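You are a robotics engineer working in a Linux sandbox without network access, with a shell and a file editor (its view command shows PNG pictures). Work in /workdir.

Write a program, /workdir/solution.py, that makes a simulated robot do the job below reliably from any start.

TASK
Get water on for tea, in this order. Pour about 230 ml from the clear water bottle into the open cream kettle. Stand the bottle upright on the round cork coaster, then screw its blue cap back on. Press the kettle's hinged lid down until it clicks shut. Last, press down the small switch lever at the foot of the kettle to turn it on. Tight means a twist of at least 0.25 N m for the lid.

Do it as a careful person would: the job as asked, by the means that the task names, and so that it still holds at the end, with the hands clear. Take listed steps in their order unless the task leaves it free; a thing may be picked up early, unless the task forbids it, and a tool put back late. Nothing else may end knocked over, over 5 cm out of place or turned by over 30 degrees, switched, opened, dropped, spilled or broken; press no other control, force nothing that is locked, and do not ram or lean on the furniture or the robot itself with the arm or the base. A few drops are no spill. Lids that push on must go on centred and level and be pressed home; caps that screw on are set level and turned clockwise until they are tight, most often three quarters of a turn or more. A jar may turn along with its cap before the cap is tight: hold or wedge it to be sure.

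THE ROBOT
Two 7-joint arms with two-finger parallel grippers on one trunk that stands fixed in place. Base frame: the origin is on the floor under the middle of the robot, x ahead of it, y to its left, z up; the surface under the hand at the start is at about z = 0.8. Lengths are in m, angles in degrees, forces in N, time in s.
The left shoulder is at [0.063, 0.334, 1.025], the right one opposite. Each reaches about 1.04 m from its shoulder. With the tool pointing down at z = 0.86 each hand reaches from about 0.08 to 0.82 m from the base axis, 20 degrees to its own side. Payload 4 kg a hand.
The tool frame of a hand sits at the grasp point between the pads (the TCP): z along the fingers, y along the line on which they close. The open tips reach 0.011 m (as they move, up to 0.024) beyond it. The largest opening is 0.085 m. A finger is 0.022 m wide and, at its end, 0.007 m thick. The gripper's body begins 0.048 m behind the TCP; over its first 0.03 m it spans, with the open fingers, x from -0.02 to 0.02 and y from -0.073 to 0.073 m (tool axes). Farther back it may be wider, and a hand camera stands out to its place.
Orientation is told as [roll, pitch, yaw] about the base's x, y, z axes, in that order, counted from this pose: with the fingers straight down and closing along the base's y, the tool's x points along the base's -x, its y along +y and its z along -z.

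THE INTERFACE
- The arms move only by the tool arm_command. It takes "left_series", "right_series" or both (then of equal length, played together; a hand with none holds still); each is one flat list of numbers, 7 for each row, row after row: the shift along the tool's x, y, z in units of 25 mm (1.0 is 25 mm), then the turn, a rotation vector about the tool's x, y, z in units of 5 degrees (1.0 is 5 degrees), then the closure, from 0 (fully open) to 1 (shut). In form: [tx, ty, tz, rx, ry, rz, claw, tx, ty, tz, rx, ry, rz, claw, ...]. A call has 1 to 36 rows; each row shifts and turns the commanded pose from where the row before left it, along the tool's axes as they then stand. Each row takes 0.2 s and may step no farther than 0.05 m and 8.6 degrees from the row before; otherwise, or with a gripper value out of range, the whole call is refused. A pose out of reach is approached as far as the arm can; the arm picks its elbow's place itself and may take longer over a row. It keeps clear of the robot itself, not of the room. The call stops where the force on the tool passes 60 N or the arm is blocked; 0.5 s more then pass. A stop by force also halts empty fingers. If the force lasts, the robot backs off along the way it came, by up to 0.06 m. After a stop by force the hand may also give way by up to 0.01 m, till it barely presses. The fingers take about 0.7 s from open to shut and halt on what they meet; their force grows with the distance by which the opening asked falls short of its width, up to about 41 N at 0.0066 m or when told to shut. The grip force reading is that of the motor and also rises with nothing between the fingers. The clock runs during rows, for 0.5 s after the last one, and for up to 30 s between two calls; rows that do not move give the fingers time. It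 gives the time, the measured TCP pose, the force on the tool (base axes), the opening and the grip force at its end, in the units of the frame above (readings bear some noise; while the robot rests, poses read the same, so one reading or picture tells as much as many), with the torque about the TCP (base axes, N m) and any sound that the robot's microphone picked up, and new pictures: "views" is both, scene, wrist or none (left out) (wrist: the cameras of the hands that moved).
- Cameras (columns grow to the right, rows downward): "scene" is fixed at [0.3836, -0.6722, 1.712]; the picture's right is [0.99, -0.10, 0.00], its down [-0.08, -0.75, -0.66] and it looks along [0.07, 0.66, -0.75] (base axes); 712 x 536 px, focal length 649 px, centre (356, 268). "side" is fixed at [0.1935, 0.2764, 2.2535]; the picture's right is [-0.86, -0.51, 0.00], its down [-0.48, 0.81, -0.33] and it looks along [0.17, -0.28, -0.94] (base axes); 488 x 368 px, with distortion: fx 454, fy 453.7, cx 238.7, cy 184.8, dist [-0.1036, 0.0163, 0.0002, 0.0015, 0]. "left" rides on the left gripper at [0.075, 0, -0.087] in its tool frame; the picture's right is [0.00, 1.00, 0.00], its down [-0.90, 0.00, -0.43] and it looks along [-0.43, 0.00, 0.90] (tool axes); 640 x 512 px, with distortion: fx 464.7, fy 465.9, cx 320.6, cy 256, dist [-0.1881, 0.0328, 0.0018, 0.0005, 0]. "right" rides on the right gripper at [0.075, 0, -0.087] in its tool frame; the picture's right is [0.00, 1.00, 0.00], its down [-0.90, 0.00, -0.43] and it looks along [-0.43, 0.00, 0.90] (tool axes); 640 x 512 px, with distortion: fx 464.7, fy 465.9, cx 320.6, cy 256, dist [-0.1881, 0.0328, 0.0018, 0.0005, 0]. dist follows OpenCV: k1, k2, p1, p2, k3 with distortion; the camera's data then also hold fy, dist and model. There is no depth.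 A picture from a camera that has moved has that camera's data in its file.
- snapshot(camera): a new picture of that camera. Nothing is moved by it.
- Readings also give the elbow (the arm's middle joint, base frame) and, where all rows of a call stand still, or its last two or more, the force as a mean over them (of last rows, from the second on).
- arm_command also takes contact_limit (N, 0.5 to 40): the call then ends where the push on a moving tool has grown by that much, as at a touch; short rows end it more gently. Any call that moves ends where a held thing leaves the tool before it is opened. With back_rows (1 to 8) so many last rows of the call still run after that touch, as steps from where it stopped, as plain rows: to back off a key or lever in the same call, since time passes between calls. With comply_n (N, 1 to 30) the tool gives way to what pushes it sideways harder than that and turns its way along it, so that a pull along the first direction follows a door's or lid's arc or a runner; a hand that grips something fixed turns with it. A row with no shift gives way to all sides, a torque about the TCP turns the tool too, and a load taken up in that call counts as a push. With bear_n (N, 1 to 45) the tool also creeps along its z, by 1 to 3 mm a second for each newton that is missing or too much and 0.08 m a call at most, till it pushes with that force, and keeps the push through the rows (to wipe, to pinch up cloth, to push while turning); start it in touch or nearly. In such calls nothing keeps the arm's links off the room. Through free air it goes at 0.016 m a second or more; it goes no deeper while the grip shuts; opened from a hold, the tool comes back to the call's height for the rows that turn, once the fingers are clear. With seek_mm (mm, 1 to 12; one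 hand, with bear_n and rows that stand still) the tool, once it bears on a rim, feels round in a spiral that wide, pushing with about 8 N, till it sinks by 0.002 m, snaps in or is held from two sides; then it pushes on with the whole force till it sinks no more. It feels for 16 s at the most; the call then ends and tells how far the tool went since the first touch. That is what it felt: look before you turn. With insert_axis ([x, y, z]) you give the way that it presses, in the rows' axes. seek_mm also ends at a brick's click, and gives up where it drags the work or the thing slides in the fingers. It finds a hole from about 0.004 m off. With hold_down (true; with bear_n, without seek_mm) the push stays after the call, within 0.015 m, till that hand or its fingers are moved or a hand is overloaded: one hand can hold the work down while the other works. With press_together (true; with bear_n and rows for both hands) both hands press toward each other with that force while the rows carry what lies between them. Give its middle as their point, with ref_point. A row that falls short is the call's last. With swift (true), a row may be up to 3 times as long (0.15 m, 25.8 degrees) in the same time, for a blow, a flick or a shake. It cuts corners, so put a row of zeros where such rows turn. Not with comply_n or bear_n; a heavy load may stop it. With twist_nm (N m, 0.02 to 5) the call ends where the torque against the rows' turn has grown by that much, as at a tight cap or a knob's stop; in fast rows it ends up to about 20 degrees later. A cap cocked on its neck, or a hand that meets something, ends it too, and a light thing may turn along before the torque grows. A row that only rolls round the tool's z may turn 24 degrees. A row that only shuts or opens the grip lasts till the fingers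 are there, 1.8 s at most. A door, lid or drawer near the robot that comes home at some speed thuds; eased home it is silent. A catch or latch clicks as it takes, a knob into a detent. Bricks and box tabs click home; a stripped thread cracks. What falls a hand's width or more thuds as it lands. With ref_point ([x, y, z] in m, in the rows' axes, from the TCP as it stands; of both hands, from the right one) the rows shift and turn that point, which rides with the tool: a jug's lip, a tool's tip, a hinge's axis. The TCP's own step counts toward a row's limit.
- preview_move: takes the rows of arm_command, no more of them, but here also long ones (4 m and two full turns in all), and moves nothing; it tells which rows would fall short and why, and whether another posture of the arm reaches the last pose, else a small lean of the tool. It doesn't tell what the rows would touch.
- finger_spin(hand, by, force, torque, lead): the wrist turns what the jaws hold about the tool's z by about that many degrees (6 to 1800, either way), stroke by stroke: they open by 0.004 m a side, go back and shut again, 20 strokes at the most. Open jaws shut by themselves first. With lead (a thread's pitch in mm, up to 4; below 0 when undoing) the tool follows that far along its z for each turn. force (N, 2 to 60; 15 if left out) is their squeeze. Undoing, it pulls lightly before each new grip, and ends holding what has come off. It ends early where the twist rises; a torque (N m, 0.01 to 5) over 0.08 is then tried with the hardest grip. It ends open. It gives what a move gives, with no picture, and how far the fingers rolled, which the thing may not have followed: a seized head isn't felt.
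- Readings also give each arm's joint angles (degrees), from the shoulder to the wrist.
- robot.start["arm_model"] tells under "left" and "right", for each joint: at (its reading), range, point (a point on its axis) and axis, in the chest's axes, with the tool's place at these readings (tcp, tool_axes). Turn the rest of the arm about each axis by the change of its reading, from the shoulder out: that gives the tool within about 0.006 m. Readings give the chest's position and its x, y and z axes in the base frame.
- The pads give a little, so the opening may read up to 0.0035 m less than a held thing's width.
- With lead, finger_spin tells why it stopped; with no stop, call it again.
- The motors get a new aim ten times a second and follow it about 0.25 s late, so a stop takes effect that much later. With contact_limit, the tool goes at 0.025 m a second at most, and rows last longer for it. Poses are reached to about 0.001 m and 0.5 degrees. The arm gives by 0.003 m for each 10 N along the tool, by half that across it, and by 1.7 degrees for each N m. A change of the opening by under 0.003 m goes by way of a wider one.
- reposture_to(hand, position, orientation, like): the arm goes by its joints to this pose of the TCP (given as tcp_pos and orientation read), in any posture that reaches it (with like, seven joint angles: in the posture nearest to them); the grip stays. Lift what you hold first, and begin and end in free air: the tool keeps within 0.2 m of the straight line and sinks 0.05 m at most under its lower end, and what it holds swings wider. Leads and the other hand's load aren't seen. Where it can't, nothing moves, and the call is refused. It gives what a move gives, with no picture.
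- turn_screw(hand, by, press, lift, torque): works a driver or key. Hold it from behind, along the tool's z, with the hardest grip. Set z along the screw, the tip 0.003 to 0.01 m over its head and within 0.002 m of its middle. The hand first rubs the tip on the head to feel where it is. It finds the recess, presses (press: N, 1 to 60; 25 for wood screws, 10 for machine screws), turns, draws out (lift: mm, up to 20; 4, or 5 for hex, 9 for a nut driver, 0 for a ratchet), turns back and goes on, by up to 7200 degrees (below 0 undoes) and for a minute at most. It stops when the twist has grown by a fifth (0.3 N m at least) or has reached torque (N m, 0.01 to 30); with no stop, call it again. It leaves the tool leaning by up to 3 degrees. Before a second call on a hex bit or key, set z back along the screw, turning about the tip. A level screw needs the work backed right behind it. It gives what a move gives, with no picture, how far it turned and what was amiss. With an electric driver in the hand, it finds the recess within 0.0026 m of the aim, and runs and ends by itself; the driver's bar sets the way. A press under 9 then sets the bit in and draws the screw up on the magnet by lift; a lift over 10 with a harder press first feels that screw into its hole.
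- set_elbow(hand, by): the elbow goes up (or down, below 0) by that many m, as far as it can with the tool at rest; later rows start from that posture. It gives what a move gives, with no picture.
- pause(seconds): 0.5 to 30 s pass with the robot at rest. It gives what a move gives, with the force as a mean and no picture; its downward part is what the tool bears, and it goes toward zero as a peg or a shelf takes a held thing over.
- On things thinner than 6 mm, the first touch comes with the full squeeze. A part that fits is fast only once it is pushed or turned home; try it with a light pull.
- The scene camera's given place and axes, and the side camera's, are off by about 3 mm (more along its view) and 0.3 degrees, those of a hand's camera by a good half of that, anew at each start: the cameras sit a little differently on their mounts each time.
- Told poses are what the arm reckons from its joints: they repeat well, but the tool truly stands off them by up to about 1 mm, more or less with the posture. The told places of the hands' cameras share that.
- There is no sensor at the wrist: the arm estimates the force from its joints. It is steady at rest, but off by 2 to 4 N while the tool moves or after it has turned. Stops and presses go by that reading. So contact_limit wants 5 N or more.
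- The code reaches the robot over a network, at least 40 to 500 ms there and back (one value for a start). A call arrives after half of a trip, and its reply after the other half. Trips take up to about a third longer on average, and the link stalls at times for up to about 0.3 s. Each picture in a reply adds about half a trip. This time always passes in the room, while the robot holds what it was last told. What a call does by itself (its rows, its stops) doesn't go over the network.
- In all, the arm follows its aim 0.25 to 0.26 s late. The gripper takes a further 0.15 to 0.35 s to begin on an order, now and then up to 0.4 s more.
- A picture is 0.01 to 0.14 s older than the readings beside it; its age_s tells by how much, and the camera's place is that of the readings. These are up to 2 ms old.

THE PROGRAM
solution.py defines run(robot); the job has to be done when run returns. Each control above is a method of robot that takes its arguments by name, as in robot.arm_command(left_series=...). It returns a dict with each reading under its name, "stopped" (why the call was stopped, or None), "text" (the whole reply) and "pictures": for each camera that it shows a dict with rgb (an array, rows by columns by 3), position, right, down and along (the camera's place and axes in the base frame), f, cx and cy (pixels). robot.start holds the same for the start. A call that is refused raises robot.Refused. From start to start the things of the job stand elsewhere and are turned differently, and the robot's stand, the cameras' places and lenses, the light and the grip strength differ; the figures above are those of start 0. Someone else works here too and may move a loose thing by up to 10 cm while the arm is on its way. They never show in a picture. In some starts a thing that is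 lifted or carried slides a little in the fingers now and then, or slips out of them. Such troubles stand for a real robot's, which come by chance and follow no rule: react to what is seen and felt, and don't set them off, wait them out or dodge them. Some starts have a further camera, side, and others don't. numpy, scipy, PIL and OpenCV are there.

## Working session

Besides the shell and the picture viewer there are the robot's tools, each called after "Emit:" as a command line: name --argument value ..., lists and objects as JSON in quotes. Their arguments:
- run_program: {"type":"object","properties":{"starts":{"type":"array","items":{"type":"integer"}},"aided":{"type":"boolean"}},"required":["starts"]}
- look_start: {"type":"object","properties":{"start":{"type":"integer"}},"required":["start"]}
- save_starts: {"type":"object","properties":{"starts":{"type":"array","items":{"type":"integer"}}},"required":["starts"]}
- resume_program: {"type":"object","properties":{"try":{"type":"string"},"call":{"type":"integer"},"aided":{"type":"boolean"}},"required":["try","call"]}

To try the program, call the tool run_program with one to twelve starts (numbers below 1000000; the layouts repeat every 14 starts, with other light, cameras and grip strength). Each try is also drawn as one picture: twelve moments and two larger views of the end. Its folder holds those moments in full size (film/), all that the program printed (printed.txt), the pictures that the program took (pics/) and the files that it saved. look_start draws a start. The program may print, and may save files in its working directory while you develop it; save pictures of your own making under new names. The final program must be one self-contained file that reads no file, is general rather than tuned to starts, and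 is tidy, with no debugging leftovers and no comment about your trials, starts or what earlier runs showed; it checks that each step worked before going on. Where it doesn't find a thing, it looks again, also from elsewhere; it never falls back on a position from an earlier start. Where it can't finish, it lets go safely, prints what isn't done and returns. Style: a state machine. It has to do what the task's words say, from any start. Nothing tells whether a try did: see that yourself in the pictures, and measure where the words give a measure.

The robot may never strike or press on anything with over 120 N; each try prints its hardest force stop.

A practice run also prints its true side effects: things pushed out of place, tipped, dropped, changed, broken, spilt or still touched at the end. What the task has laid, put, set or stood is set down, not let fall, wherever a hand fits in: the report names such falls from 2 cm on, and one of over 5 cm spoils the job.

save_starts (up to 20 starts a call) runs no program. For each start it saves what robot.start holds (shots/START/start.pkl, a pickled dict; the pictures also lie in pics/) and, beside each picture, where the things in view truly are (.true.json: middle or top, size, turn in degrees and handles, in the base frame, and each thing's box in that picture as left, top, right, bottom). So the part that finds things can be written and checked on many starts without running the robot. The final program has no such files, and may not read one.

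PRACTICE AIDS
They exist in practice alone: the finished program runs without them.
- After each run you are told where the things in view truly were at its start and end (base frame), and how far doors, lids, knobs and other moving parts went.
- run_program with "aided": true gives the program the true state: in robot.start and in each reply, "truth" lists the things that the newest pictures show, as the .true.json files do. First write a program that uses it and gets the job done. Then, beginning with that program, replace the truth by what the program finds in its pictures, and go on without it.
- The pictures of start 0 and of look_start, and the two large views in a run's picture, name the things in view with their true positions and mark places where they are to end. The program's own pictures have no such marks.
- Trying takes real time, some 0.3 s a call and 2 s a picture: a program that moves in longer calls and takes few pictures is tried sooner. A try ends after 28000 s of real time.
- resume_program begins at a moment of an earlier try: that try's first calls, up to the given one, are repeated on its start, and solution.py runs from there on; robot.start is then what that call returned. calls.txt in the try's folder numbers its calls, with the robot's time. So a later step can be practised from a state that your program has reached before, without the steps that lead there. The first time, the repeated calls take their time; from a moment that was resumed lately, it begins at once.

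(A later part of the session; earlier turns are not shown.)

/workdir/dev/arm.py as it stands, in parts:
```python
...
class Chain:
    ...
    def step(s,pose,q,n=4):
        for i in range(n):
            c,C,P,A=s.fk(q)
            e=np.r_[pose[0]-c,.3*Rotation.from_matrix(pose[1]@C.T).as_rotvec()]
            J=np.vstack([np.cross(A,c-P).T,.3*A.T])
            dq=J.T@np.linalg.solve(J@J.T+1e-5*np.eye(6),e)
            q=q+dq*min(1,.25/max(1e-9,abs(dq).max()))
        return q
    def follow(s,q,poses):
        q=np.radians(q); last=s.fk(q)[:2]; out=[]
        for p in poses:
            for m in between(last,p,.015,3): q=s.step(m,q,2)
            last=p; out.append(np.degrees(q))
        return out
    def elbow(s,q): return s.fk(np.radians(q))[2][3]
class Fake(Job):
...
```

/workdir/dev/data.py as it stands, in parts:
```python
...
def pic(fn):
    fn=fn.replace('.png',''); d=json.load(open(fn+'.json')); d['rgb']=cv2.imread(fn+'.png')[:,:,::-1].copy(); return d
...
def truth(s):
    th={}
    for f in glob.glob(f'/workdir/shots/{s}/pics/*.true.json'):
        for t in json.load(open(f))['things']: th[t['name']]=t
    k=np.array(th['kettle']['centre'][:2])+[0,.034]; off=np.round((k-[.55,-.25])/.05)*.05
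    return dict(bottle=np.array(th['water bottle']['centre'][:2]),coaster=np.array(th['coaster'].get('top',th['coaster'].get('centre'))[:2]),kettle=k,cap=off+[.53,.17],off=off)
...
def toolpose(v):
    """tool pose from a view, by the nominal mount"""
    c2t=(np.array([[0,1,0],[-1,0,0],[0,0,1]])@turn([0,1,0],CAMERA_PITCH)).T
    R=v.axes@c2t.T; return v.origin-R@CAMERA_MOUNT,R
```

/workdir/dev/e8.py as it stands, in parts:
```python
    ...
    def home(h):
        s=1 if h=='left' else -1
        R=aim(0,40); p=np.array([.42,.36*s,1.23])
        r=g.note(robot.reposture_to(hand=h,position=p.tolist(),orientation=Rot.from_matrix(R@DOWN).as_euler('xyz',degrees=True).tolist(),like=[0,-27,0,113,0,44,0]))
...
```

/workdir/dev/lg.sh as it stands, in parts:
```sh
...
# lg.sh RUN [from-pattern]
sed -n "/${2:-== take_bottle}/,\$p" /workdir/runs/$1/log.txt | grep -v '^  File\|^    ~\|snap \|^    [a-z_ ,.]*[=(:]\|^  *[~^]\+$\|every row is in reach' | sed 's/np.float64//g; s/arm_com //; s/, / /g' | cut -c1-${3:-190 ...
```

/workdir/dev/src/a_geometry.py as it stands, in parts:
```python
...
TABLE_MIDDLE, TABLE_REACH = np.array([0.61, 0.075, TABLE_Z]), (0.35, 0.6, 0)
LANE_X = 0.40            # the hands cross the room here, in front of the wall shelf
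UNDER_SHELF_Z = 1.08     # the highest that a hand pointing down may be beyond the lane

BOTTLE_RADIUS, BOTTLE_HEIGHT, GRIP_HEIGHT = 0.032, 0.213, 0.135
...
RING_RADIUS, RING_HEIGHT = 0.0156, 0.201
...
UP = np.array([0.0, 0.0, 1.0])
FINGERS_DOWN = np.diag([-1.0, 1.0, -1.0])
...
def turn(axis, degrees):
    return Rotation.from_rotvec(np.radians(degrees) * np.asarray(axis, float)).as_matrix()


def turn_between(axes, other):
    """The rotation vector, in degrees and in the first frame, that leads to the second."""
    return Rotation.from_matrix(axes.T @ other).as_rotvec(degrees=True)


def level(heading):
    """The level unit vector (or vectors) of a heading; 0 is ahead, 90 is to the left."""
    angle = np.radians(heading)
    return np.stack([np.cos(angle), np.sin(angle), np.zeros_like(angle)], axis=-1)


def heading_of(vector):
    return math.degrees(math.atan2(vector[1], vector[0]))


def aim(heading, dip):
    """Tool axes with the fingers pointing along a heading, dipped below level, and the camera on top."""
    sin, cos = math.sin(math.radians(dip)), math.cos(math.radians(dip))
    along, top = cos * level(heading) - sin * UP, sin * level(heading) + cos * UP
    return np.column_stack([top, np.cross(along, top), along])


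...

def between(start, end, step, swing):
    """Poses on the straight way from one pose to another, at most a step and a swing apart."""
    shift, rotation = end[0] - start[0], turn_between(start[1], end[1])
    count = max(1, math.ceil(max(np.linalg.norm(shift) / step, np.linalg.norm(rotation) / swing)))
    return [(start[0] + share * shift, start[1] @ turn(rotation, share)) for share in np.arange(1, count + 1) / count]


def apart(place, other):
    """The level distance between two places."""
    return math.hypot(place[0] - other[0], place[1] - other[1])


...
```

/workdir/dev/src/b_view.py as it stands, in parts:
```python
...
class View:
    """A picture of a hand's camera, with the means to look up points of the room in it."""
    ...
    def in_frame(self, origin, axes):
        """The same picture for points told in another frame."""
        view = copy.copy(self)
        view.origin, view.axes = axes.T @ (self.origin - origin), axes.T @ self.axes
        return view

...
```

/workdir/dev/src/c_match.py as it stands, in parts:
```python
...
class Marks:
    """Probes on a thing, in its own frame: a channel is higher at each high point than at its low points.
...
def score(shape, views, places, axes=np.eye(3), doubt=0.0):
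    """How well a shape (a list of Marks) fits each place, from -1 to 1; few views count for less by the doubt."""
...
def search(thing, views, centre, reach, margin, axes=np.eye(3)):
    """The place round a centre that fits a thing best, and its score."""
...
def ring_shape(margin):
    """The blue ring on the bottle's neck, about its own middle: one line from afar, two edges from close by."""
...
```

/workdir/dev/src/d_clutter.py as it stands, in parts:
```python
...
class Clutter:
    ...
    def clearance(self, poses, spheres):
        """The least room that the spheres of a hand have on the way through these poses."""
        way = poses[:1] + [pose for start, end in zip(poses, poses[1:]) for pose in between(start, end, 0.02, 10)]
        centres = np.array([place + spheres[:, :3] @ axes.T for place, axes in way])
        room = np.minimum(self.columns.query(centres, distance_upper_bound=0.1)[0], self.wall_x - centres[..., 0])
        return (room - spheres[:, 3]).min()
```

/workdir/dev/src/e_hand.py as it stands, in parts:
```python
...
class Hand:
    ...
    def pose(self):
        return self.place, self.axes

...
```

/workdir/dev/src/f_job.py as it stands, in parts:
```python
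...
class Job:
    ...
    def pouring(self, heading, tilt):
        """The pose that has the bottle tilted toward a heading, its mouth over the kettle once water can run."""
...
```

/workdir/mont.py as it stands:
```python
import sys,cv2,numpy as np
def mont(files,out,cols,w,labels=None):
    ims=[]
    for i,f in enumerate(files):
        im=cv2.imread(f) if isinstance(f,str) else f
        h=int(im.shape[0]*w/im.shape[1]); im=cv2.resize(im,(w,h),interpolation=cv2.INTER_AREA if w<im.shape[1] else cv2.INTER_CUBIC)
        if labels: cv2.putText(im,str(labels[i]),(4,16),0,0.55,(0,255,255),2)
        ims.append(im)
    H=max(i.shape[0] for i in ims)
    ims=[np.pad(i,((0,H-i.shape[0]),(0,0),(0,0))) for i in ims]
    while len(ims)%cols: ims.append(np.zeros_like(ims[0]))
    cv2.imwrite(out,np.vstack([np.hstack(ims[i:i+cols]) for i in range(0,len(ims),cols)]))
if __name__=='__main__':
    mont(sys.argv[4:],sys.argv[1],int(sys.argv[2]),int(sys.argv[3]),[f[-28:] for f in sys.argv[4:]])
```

View /workdir/v/a.png

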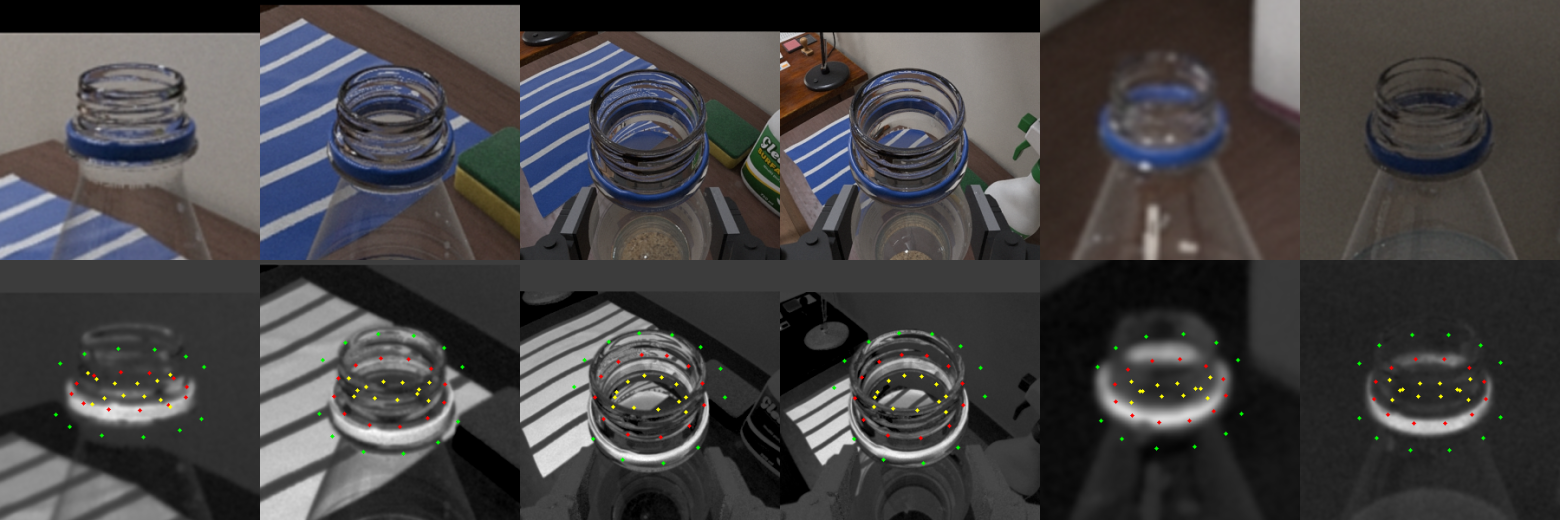

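```bash
cd /workdir/dev; cat > t18.py <<'E'
from data import *
import re
def held(run):
    out=[]
    for f in sorted(glob.glob(f'/workdir/runs/{run}/pics/*_right.png'))[6:]:
        v=View(pic(f),.06); p,R=toolpose(v)
        if abs(R[2,2]+.5)>.03: continue
        g=v.in_frame(p,R@aim(0,30).T)
        if search(near,[g],np.array([0,0,.066]),(.024,.003,.03),.003)[1]>.3: out.append((f[-26:-10],g))
    return out
def near(margin):
    out = level(np.arange(90, 271, 10)); away=out-UP
    outer, inner = RING_RADIUS * out - 0.002 * UP, 0.0133 * out + 0.002 * UP
    if margin > 0.002:
        return [Marks("blue", 0.4, (outer + inner) / 2, [outer + margin * away, inner - margin * away])]
    return [Marks("blue", 0.4, edge - step * away, [edge + step * away]) for edge, step in ((outer, 0.7 * margin), (inner, -0.7 * margin))]
for run in ('012_start0','013_start0'):
    for n,g in held(run):
        t=time.time();a=search(near,[g],np.array([0,0,.066]),(.024,.003,.03),.003); b=search(ring_shape,[g],np.array([0,0,.066]),(.024,.003,.03),.003)
        print(n,(a[0]*1000).round(1),round(a[1],2),score(near(.001),[g],a[0]).round(2),'|',(b[0]*1000).round(1),round(b[1],2),score(ring_shape(.001),[g],b[0]).round(2))
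E
python3 t18.py
```

```text
_start0/pics/040 [-4.6  0.  68.9] 0.73 [0.61] | [-1.4 -0.1 66.8] 0.63 [0.44]
_start0/pics/043 [-1.5  1.6 66.2] 0.88 [0.67] | [-0.9  1.7 64.7] 0.75 [0.5]
_start0/pics/045 [-1.9  1.7 66.7] 0.78 [0.64] | [-1.1  1.7 64.7] 0.75 [0.48]
_start0/pics/048 [-1.4  1.6 65.8] 0.96 [0.75] | [-0.8  1.7 64.5] 0.75 [0.55]
_start0/pics/050 [-1.   1.6 65.1] 0.97 [0.75] | [-0.7  1.7 64.4] 0.76 [0.56]
_start0/pics/052 [-2.   1.6 65.6] 0.93 [0.73] | [-1.6  1.7 64.4] 0.77 [0.43]
_start0/pics/063 [-2.   1.6 65.7] 0.93 [0.76] | [-1.7  1.7 64.5] 0.78 [0.42]
_start0/pics/069 [-3.1  2.3 70.3] 0.66 [0.45] | [-1.2  1.8 64. ] 0.84 [0.4]
_start0/pics/073 [-0.2  1.  61.4] 0.55 [0.7] | [-0.7  0.5 64. ] 0.41 [0.41]
_start0/pics/038 [37.4  1.1 53.7] 0.35 [0.27] | [12.6  1.3 77.8] -0.09 [0.05]
_start0/pics/040 [-3.4  0.1 70.2] 0.88 [0.57] | [-0.9 -0.3 67.9] 0.73 [0.43]
_start0/pics/043 [-0.4  0.9 66.6] 0.87 [0.66] | [ 0.1  1.  65. ] 0.84 [0.44]
_start0/pics/045 [-1.   0.8 66.8] 0.87 [0.65] | [-0.4  1.  65.2] 0.82 [0.47]
_start0/pics/048 [-2.5  1.2 63.9] 0.99 [0.75] | [-2.3  1.3 63. ] 0.81 [0.48]
_start0/pics/051 [-2.8  1.1 64.4] 0.97 [0.71] | [-2.8  1.2 63.3] 0.79 [0.4]
_start0/pics/064 [-4.   1.4 64.2] 0.98 [0.69] | [-3.2  1.5 62.4] 0.7 [0.45]
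_start0/pics/073 [-4.1  1.4 64.6] 0.66 [0.67] | [-3.3  1.5 62.6] 0.46 [0.42]
_start0/pics/077 [-1.9  0.4 58.6] 0.34 [0.65] | [ 7.3  0.4 39.2] 0.47 [0.22]
```

```bash
cd /workdir/dev; cat > t19.py <<'E'
from arm import *
c=Chain('right')
def solve(pose,swivel=0):
    w=pose[0]-.31*pose[1][:,2]-c.pt[1]
    q=np.radians([heading_of(w),0,0,100,0,45,0])
    for i in range(25):
        q[2]=np.radians(swivel)+(q[2]-np.radians(swivel))*.3 if i<20 else q[2]
        q=c.step(pose,q,1)
    q=(np.degrees(q)+180)%360-180
    t=q.copy(); t[[4,6]]-=180*np.sign(t[[4,6]]); t[5]*=-1
    return [q,t]
def fine(poses): return [poses[0]]+[m for a,b in zip(poses,poses[1:]) for m in between(a,b,.03,6)]
def judge(q,poses):
    Q=np.array(c.follow(q,fine(poses))); lim=np.degrees(c.lim)
    m=np.minimum(Q-lim[:,0],lim[:,1]-Q); E=np.array([c.elbow(x) for x in Q])
    return int(m.min()),int(np.unravel_index(m.argmin(),m.shape)[1]+1),round(E[:,2].min(),2),int(np.abs(np.diff(Q,axis=0)).max())
def route(b,hd,k,co,ch=50):
    j=Fake(k); ax=aim(hd,30); b=np.array([*b,.935]); st=b-.15*ax[:,2]
    P=[(np.array([.42,st[1],1.2]),ax),(np.array([*st[:2],1.17]),ax),(st,ax),(b,ax),(np.array([*b[:2],1.13]),ax),(np.array([*b[:2],1.13])-.125*level(hd),ax)]+[j.pouring(-115,t) for t in (0,20,45,65,80,90,65,45,20,0)]
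    P+=[(np.array([min(co[0],.48),P[-1][0][1],1.13]),aim(ch/2,30)),(np.array([*co,1.13]),aim(ch,30)),(np.array([*co,.94]),aim(ch,30))]
    return P
if __name__=='__main__':
  for s in (0,1,2,3,5,9):
    T=truth(s)
    print(s,T['bottle'],T['kettle'].round(2),T['coaster'])
    for hd in (-20,0,20,40,60):
        P=route(T['bottle'],hd,T['kettle'],T['coaster'])
        print('  ',hd,[(judge(q,P)) for sw in (0,) for q in solve(P[0],sw)],[q.round() for q in solve(P[0])][0])
E
time python3 t19.py | sed 's/np.float64//g'
```

```text
0 [ 0.716 -0.034] [ 0.55 -0.25] [0.428 0.259]
   -20 [(-86, 7, (1.29), 28), (11, 4, (1.29), 28)] [  76.   19.    0.   83.   60.   89. -104.]
   0 [(-88, 7, (1.33), 32), (10, 4, (1.33), 35)] [ 73.   1.  -0. 105.  64.  67. -97.]
   20 [(-45, 7, (1.14), 33), (-5, 1, (1.14), 36)] [ 55. -15.  -1. 119.  58.  36. -71.]
   40 [(10, 4, (1.27), 27), (-46, 7, (1.14), 36)] [ 18. -21.   3. 122. -46.  29.  55.]
   60 [(-8, 1, (1.15), 39), (-47, 7, (1.15), 38)] [-12. -10.   0. 115. -64.  67.  95.]
1 [0.773 0.127] [ 0.65 -0.2 ] [0.476 0.31 ]
   -20 [(-126, 4, (0.82), 16), (-126, 4, (0.82), 17)] [ 80.  43.   0.  42.  60. 101. -91.]
   0 [(-82, 7, (1.24), 29), (20, 4, (1.24), 30)] [ 78.  22.   0.  79.  62.  75. -94.]
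   20 [(-61, 7, (1.16), 23), (19, 4, (1.16), 21)] [ 71.   5.  -0. 101.  64.  49. -86.]
   40 [(18, 1, (1.17), 28), (-149, 5, (1.17), 27)] [ 52.  -7.  -0. 113.  37.  18. -42.]
   60 [(18, 1, (1.17), 26), (-62, 7, (1.17), 27)] [ 26.  -7.   0. 113. -60.  34.  74.]
2 [0.669 0.131] [ 0.55 -0.2 ] [0.408 0.293]
   -20 [(-79, 7, (1.22), 16), (15, 4, (1.22), 16)] [ 80.  44.   0.  40.  60. 101. -90.]
   0 [(-81, 7, (1.29), 20), (15, 4, (1.29), 20)] [ 79.  23.   0.  78.  62.  75. -94.]
   20 [(-84, 7, (1.25), 24), (15, 4, (1.25), 25)] [ 71.   6.  -0. 101.  64.  49. -86.]
   40 [(7, 1, (1.16), 28), (-143, 5, (1.16), 28)] [ 53.  -6.  -0. 112.  38.  18. -43.]
   60 [(8, 1, (1.15), 26), (-56, 7, (1.15), 25)] [ 27.  -6.   0. 113. -60.  33.  73.]
3 [0.701 0.12 ] [ 0.65 -0.25] [0.525 0.263]
   -20 [(-84, 7, (1.21), 22), (16, 4, (1.21), 21)] [ 79.  42.   0.  45.  60. 100. -92.]
   0 [(-87, 7, (1.28), 22), (16, 4, (1.28), 22)] [ 78.  21.   0.  80.  62.  74. -94.]
   20 [(-53, 7, (1.16), 41), (-20, 1, (1.16), 41)] [ 71.   4.  -0. 102.  64.  48. -86.]
   40 [(17, 4, (1.25), 27), (-142, 7, (1.26), 25)] [ 51.  -7.  -0. 113.  34.  17. -39.]
   60 [(-20, 1, (1.17), 41), (-55, 7, (1.17), 41)] [ 25.  -7.   0. 113. -61.  35.  75.]
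5 [0.802 0.168] [ 0.65 -0.15] [0.583 0.396]
   -20 [(-121, 4, (0.88), 27), (-120, 4, (0.88), 27)] [ 80.  54.   0.  21.  63. 106. -82.]
   0 [(-77, 7, (1.18), 27), (1, 4, (1.18), 27)] [ 79.  28.   0.  70.  61.  77. -92.]
   20 [(-78, 7, (1.21), 27), (10, 4, (1.21), 27)] [ 73.  10.   0.  95.  64.  51. -86.]
   40 [(12, 4, (1.19), 27), (-29, 5, (1.19), 27)] [ 57.  -2.  -0. 109.  47.  21. -54.]
   60 [(10, 4, (1.17), 30), (-85, 7, (1.17), 30)] [ 34.  -4.   0. 110. -56.  27.  67.]
9 [0.793 0.023] [ 0.65 -0.25] [0.529 0.286]
   -20 [(-85, 7, (1.22), 21), (16, 4, (1.22), 21)] [  77.   27.    0.   71.   59.   92. -101.]
   0 [(-87, 7, (1.27), 22), (16, 4, (1.27), 22)] [ 75.   9.  -0.  97.  63.  70. -97.]
   20 [(8, 7, (1.28), 19), (16, 4, (1.28), 21)] [ 63.  -8.  -0. 114.  63.  42. -80.]
   40 [(-20, 1, (1.16), 41), (-53, 7, (1.16), 41)] [ 34. -17.   2. 120. -20.  18.  23.]
   60 [(-20, 1, (1.17), 41), (-55, 7, (1.17), 41)] [  2. -11.   0. 116. -64.  55.  88.]
real	0m7.975s
user	0m8.008s
sys	0m0.071s
```

```bash
cd /workdir/dev; cat > t20.py <<'E'
from t19 import *
def cands(pose):
    w=pose[0]-.31*pose[1][:,2]-c.pt[1]; out=[]
    for a in (-60,-30,0,30,60):
        q=np.radians([heading_of(w)+a,25,a,100,0,45,0]); q=np.degrees(c.step(pose,q,25))
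        for sh in (0,1):
            for wr in (0,1):
                t=q+180*np.array([sh,0,sh,0,wr,0,wr]); t[1]*=1-2*sh; t[5]*=1-2*wr
                out.append((t+180)%360-180)
    return out
for s in (0,1,2,3,5,9):
    T=truth(s)
    print(s,T['bottle'],T['kettle'].round(2),T['coaster'])
    for hd in (0,20,40,60):
        P=route(T['bottle'],hd,T['kettle'],T['coaster'])
        R=[(judge(q,P),q) for q in cands(P[0])]
        R.sort(key=lambda r:-min(r[0][0]/10,(r[0][2]-1.1)/.15))
        print('  ',hd,[(r[0][:3],r[1].round().astype(int)) for r in R[:2]])
E
time python3 t20.py | sed 's/np.float64//g; s/array//g; s/  */ /g'
```

```text
0 [ 0.716 -0.034] [ 0.55 -0.25] [0.428 0.259]
 0 [((11, 4, (1.33)), ([ 49, 2, -24, 105, -115, -68, 83])), ((10, 4, (1.28)), ([ 90, 1, 18, 106, -116, -67, 84]))]
 20 [((11, 4, (1.31)), ([ 4, -20, -33, 118, -158, -22, 142])), ((2, 3, (1.22)), ([ -82, 19, -152, 120, 71, 52, -82]))]
 40 [((-5, 1, (1.14)), ([ 24, -21, 6, 123, -42, 27, 51])), ((-11, 1, (1.18)), ([-116, 25, -147, 122, 4, 20, 10]))]
 60 [((-6, 1, (1.15)), ([ 34, -14, 36, 116, -55, 56, 88])), ((-8, 1, (1.15)), ([-24, -10, -9, 115, -65, 70, 97]))]
1 [0.773 0.127] [ 0.65 -0.2 ] [0.476 0.31 ]
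 0 [((20, 4, (1.24)), ([ 78, 22, 0, 79, -118, -75, 86])), ((21, 4, (1.23)), ([ 59, 25, -31, 78, -107, -85, 82]))]
 20 [((20, 4, (1.28)), ([ 57, 6, -16, 101, -114, -50, 93])), ((20, 4, (1.25)), ([ 90, 5, 20, 102, -118, -47, 96]))]
 40 [((20, 7, (1.28)), ([ -63, 14, -128, 114, -113, -31, 113])), ((15, 1, (1.23)), ([ 9, -7, -37, 112, 11, 15, -18]))]
 60 [((16, 1, (1.19)), ([ -69, 19, -113, 112, -9, 19, 31])), ((18, 1, (1.17)), ([-25, -8, -43, 112, -69, 42, 80]))]
2 [0.669 0.131] [ 0.55 -0.2 ] [0.408 0.293]
 0 [((15, 4, (1.29)), ([ 79, 23, 0, 78, -119, -75, 86])), ((16, 4, (1.28)), ([ 60, 26, -30, 77, -107, -85, 82]))]
 20 [((15, 4, (1.32)), ([ 58, 6, -15, 100, -114, -51, 93])), ((16, 4, (1.29)), ([ 25, 11, -55, 99, -107, -58, 90]))]
 40 [((13, 7, (1.28)), ([ 4, -10, -36, 114, -11, 15, 6])), ((6, 1, (1.17)), ([ 49, -6, -4, 112, 36, 18, -42]))]
 60 [((5, 1, (1.19)), ([ -68, 18, -113, 111, -9, 19, 31])), ((7, 1, (1.16)), ([-24, -8, -44, 112, -68, 41, 80]))]
3 [0.701 0.12 ] [ 0.65 -0.25] [0.525 0.263]
 0 [((16, 4, (1.28)), ([ 78, 21, -1, 80, -118, -75, 86])), ((17, 4, (1.27)), ([ 58, 24, -32, 80, -107, -85, 81]))]
 20 [((16, 4, (1.3)), ([ 55, 5, -17, 102, -114, -50, 93])), ((17, 4, (1.27)), ([ 16, 11, -64, 101, -105, -59, 89]))]
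 40 [((16, 4, (1.29)), ([ -65, 15, -130, 115, -113, -31, 114])), ((-9, 7, (1.29)), ([ -65, 15, -130, 115, 67, 31, -66]))]
 60 [((16, 4, (1.18)), ([-27, -9, -43, 112, -69, 44, 82])), ((-19, 1, (1.15)), ([ 74, -11, 40, 114, -45, 26, 62]))]
5 [0.802 0.168] [ 0.65 -0.15] [0.583 0.396]
 0 [((3, 4, (1.15)), ([114, 39, 71, 72, 15, 58, -65])), ((2, 4, (1.17)), ([101, 30, 39, 71, 41, 66, -82]))]
 20 [((9, 4, (1.21)), ([ 42, 14, -39, 94, -107, -59, 90])), ((10, 4, (1.21)), ([ 65, 11, -9, 95, -114, -52, 93]))]
 40 [((6, 7, (1.21)), ([ 20, -1, -36, 108, -136, -20, 129])), ((12, 4, (1.19)), ([ 59, -2, 2, 109, 47, 21, -54]))]
 60 [((12, 4, (1.18)), ([-16, -4, -46, 109, -62, 32, 72])), ((10, 4, (1.17)), ([ 29, -4, -5, 110, -57, 28, 67]))]
9 [0.793 0.023] [ 0.65 -0.25] [0.529 0.286]
 0 [((16, 4, (1.28)), ([ 62, 9, -15, 97, -115, -72, 82])), ((10, 7, (1.25)), ([ 97, 9, 26, 98, 60, 66, -95]))]
 20 [((17, 4, (1.29)), ([ 15, -10, -39, 113, -129, -33, 109])), ((16, 4, (1.28)), ([ 68, -8, 4, 114, 63, 43, -81]))]
 40 [((11, 7, (1.29)), ([ -83, 27, -142, 121, -119, -32, 127])), ((15, 7, (1.21)), ([ 1, -18, -20, 120, -51, 26, 53]))]
 60 [((16, 4, (1.18)), ([ -6, -10, -6, 116, -65, 57, 89])), ((-19, 1, (1.15)), ([ 52, -16, 38, 117, -51, 42, 77]))]
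real	0m48.233s
user	0m48.329s
sys	0m0.080s
```

```bash
cd /workdir; P=runs/013_start0/pics; python3 mont.py v/a.png 4 390 $P/048_right.png $P/051_right.png $P/064_right.png shots/0/pics/000_scene.png shots/1/pics/000_scene.png shots/5/pics/000_scene.png shots/14/pics/000_scene.png shots/17/pics/000_scene.png
```

```text
(no output)
```

View /workdir/v/a.png

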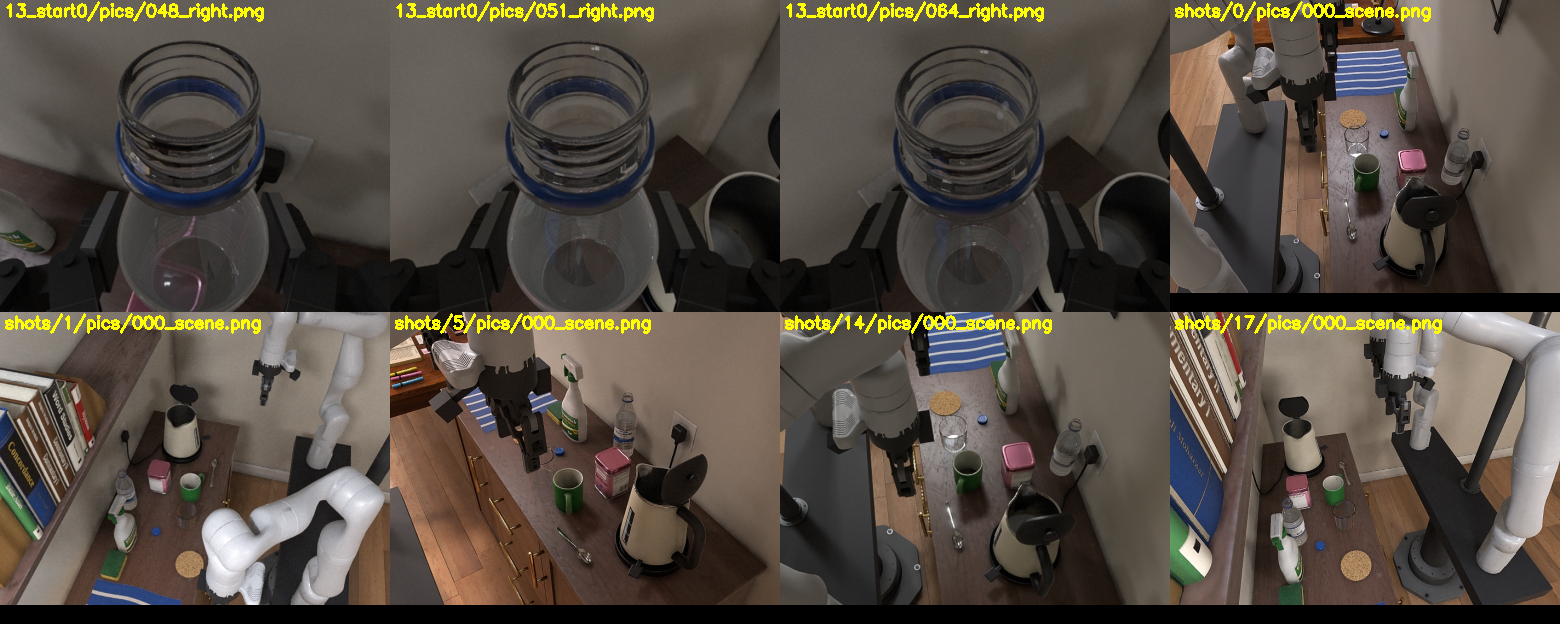

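```bash
cd /workdir/dev; cp -r src src_v1; cat > src/e_hand.py <<'E'

# ---------------------------------------------------------------- the arms

class Setback(Exception):
    """A step did not come out as it should."""


def require(condition, complaint):
    if not condition:
        raise Setback(complaint)


class Arm:
    """An arm's joints, to foresee its postures: it follows the rows with the least joint motion."""

    def __init__(self, start, side):
        model, chest = start["arm_model"][side], np.array(start["chest position"])
        self.at, self.range = np.array(model["at"]), np.array(model["range"])
        self.points, self.directions = np.array(model["point"]) + chest, np.array(model["axis"])
        self.tcp, self.tool = np.array(model["tcp"]) + chest, np.array(model["tool_axes"]).T

    def step(self, joints, pose):
        """Steps the joints toward a pose. Also gives the elbow's height and the miss before that step."""
        axes, shift, points, directions = np.eye(3), np.zeros(3), [], []
        turns = Rotation.from_rotvec(self.directions * (joints - self.at)[:, None], degrees=True).as_matrix()
        for point, direction, rotation in zip(self.points, self.directions, turns):
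            points.append(axes @ point + shift)
            directions.append(axes @ direction)
            shift, axes = shift + axes @ (point - rotation @ point), axes @ rotation
        tcp = axes @ self.tcp + shift
        miss = np.r_[pose[0] - tcp, 0.3 * Rotation.from_matrix(pose[1] @ (axes @ self.tool).T).as_rotvec()]
        effect = np.hstack([np.cross(directions, tcp - np.array(points)), 0.3 * np.array(directions)])
        change = np.degrees(effect @ np.linalg.solve(effect.T @ effect + 1e-5 * np.eye(6), miss))
        return joints + change / max(1, np.abs(change).max() / 15), points[3][2], np.linalg.norm(miss)

    def ease(self, joints, poses):
        """1 where the arm follows the poses clear of its joints' ends and with its elbow high; below 0 where it fails."""
        ease = 1.0
        for pose in along(poses, 0.02, 4):
            joints, elbow_z, miss = self.step(joints, pose)
            joints, elbow_z, miss = self.step(joints, pose)
            spare = min((joints - self.range[:, 0]).min(), (self.range[:, 1] - joints).min())
            ease = min(ease, spare / 10, (elbow_z - 1.05) / 0.2, (0.03 - miss) / 0.015)
        return ease

    def postures(self, pose):
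        """Postures for a pose, with the elbow leaning either way and the wrist bent either way."""
        heading = heading_of(pose[0] - 0.31 * pose[1][:, 2] - self.points[1])
        for lean in (0, -30, 30, -60, 60):
            joints = np.array([heading + lean, 25, lean, 100, 0, 45, 0])
            for _ in range(25):
                joints = self.step(joints, pose)[0]
            for posture in (joints, joints * [1, 1, 1, 1, 1, -1, 1] + [0, 0, 0, 0, 180, 0, 180]):
                yield (posture + 180) % 360 - 180


class Hand:
    """One arm, moved through poses: pairs of the TCP's place and the tool's axes in the base frame."""

    def __init__(self, robot, side):
        self.robot, self.side, self.arm = robot, side, Arm(robot.start, side)
        self.outward = 1 if side == "left" else -1
        self.home = (np.array([LANE_X, 0.36 * self.outward, LANE_Z]), aim(0, 40))
        self.closure, self.clicks = 0.0, 0
        self.note(robot.start)

    def note(self, reply):
        self.place = np.array(reply[f"{self.side}_tcp_pos"], float)
        orientation = Rotation.from_euler("xyz", reply[f"{self.side}_orientation"], degrees=True)
        self.axes = orientation.as_matrix() @ FINGERS_DOWN
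        self.joints = np.array(reply[f"{self.side}_joint angles"], float)
        self.opening = reply[f"{self.side}_gripper_width"]
        self.clicks += any("heard" in line and "click" in line for line in reply.get("text", "").splitlines())
        return reply

    @property
    def pose(self):
        return self.place, self.axes

    def in_tool(self, point):
        return self.axes.T @ (point - self.place)

    def in_room(self, point):
        return self.place + self.axes @ point

    def is_at(self, pose, tolerance):
        return (np.linalg.norm(pose[0] - self.place) < tolerance
                and np.linalg.norm(turn_between(self.axes, pose[1])) < 400 * tolerance)

    def _series(self, poses, step, swing):
        way, rows = along([self.pose, *poses], step, swing), []
        for last, pose in zip(way, way[1:]):
            rows += [*(last[1].T @ (pose[0] - last[0]) / 0.025), *(turn_between(last[1], pose[1]) / 5), self.closure]
        return [float(value) for value in rows]

    def _play(self, series, **limits):
        """Plays rows and tells why they were stopped, if they were."""
        for first in range(0, len(series), 36 * 7):
            part = {f"{self.side}_series": series[first:first + 36 * 7]}
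            stopped = self.note(self.robot.arm_command(**part, **limits))["stopped"]
            if stopped:
                return stopped
        return None

    def move(self, *poses, step=0.035, swing=7.0, within=0.006):
        """Goes through the poses in free air and makes sure of the last one."""
        for _ in range(3):
            stopped = self._play(self._series(poses, step, swing))
            require(not stopped, f"the {self.side} hand was stopped: {stopped}")
            if self.is_at(poses[-1], within):
                return
            require(self.is_at(poses[-1], 0.02), f"the {self.side} hand fell short of its aim")
            poses = poses[-1:]
        require(self.is_at(poses[-1], 0.008), f"the {self.side} hand fell short of its aim")

    def shift(self, by, step=0.015):
        self.move((self.place + by, self.axes), step=step)

    def touch(self, shift, force):
        """Shifts slowly till the push has grown by that force, and tells whether it did."""
        return bool(self._play(self._series([(self.place + shift, self.axes)], 0.002, 1), contact_limit=force))

    def hold_still(self, rows, **limits):
        return self._play(([0.0] * 6 + [self.closure]) * rows, **limits)

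    def grip(self, closure):
        self.closure = closure
        self.hold_still(1)
        return self.opening

    def wait(self, seconds):
        self.note(self.robot.pause(seconds=seconds))

    def look(self):
        return View(self.robot.snapshot(camera=self.side)["pictures"][self.side], self.opening)

    def take_posture(self, pose, joints):
        orientation = Rotation.from_matrix(pose[1] @ FINGERS_DOWN).as_euler("xyz", degrees=True)
        self.note(self.robot.reposture_to(hand=self.side, position=pose[0].tolist(), orientation=orientation.tolist(),
                                          like=[float(angle) for angle in joints]))
        require(self.is_at(pose, 0.02), f"the {self.side} arm did not take its posture")

    def set_out(self, way):
        """Goes along the lane to a way's first pose, in a posture that can follow that way, if there is one."""
        best, posture = self.arm.ease(self.joints, [self.pose, *way]), None
        for joints in self.arm.postures(way[0]):
            if best < 1 and (ease := self.arm.ease(joints, way)) > best:
                best, posture = ease, joints
        if best < -0.5:
            return False
        if posture is None:
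            self.move(way[0])
        else:
            self.take_posture(way[0], posture)
        return True

    def withdraw(self, y):
        """Rises out of whatever is near, comes forward to the lane and goes along it."""
        place, axes = self.pose
        above = np.array([place[0], place[1], max(place[2], UNDER_SHELF_Z if axes[2, 2] < -0.8 else 1.16)])
        front = np.array([min(place[0], LANE_X), place[1], above[2]])
        self.move((above, axes), (front, axes), (on_lane(place), axes), (np.array([LANE_X, y, LANE_Z]), axes))

    def go_home(self):
        if not self.is_at(self.home, 0.02):
            self.withdraw(self.home[0][1])
        self.take_posture(self.home, HOME_POSTURE)
E
python3 - <<'E'
import re
p='/workdir/dev/src/a_geometry.py'; s=open(p).read()
s=s.replace('''LANE_X = 0.40            # the hands cross the room here, in front of the wall shelf
UNDER_SHELF_Z = 1.08     # the highest that a hand pointing down may be beyond the lane
''','''LANE_X, LANE_Z = 0.42, 1.22   # the hands cross the room here, above the things and in front of the wall shelf
UNDER_SHELF_Z = 1.08          # the highest that a hand pointing down may be beyond the lane
HOME_POSTURE = (0, -27, 0, 113, 0, 44, 0)
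''')
a=s.index('def between('); b=s.index('def apart(')
s=s[:a]+'''def along(poses, step, swing):
    """The straight ways from pose to pose, as poses at most a step and a swing apart."""
    way = [poses[0]]
    for start, end in zip(poses, poses[1:]):
        shift, rotation = end[0] - start[0], turn_between(start[1], end[1])
        count = max(1, math.ceil(max(np.linalg.norm(shift) / step, np.linalg.norm(rotation) / swing)))
        way += [(start[0] + share * shift, start[1] @ turn(rotation, share))
                for share in np.arange(1, count + 1) / count]
    return way


def on_lane(place):
    return np.array([LANE_X, place[1], LANE_Z])


'''+s[b:]
open(p,'w').write(s)
p='/workdir/dev/src/d_clutter.py'; s=open(p).read()
s=s.replace('''        way = poses[:1] + [pose for start, end in zip(poses, poses[1:]) for pose in between(start, end, 0.02, 10)]
        centres = np.array([place + spheres[:, :3] @ axes.T for place, axes in way])
''','''        centres = np.array([place + spheres[:, :3] @ axes.T for place, axes in along(poses, 0.02, 10)])
''')
open(p,'w').write(s)
E
grep -n 'finger_spin' -A12 /workdir/runs/00*/log.txt 2>/dev/null | grep -i 'roll\|stop\|stroke' | head; grep -rh 'rolled' /workdir/runs/*/printed.txt | head -5 | cut -c1-400
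```

```text
['fingers rolled: 261.0', 'strokes: 4', 'stopped: the twist at the wrist rose to the torque asked for'] 208.4 [0.4299, 0.2594, 1.0366] [0.4, -0.1, -170.0] 0.0473 [-0.23, 0.16, -0.03] ['stopped', 'text', 'clock', 'fingers rolled', 'strokes', 'truth', 'pictures']
```

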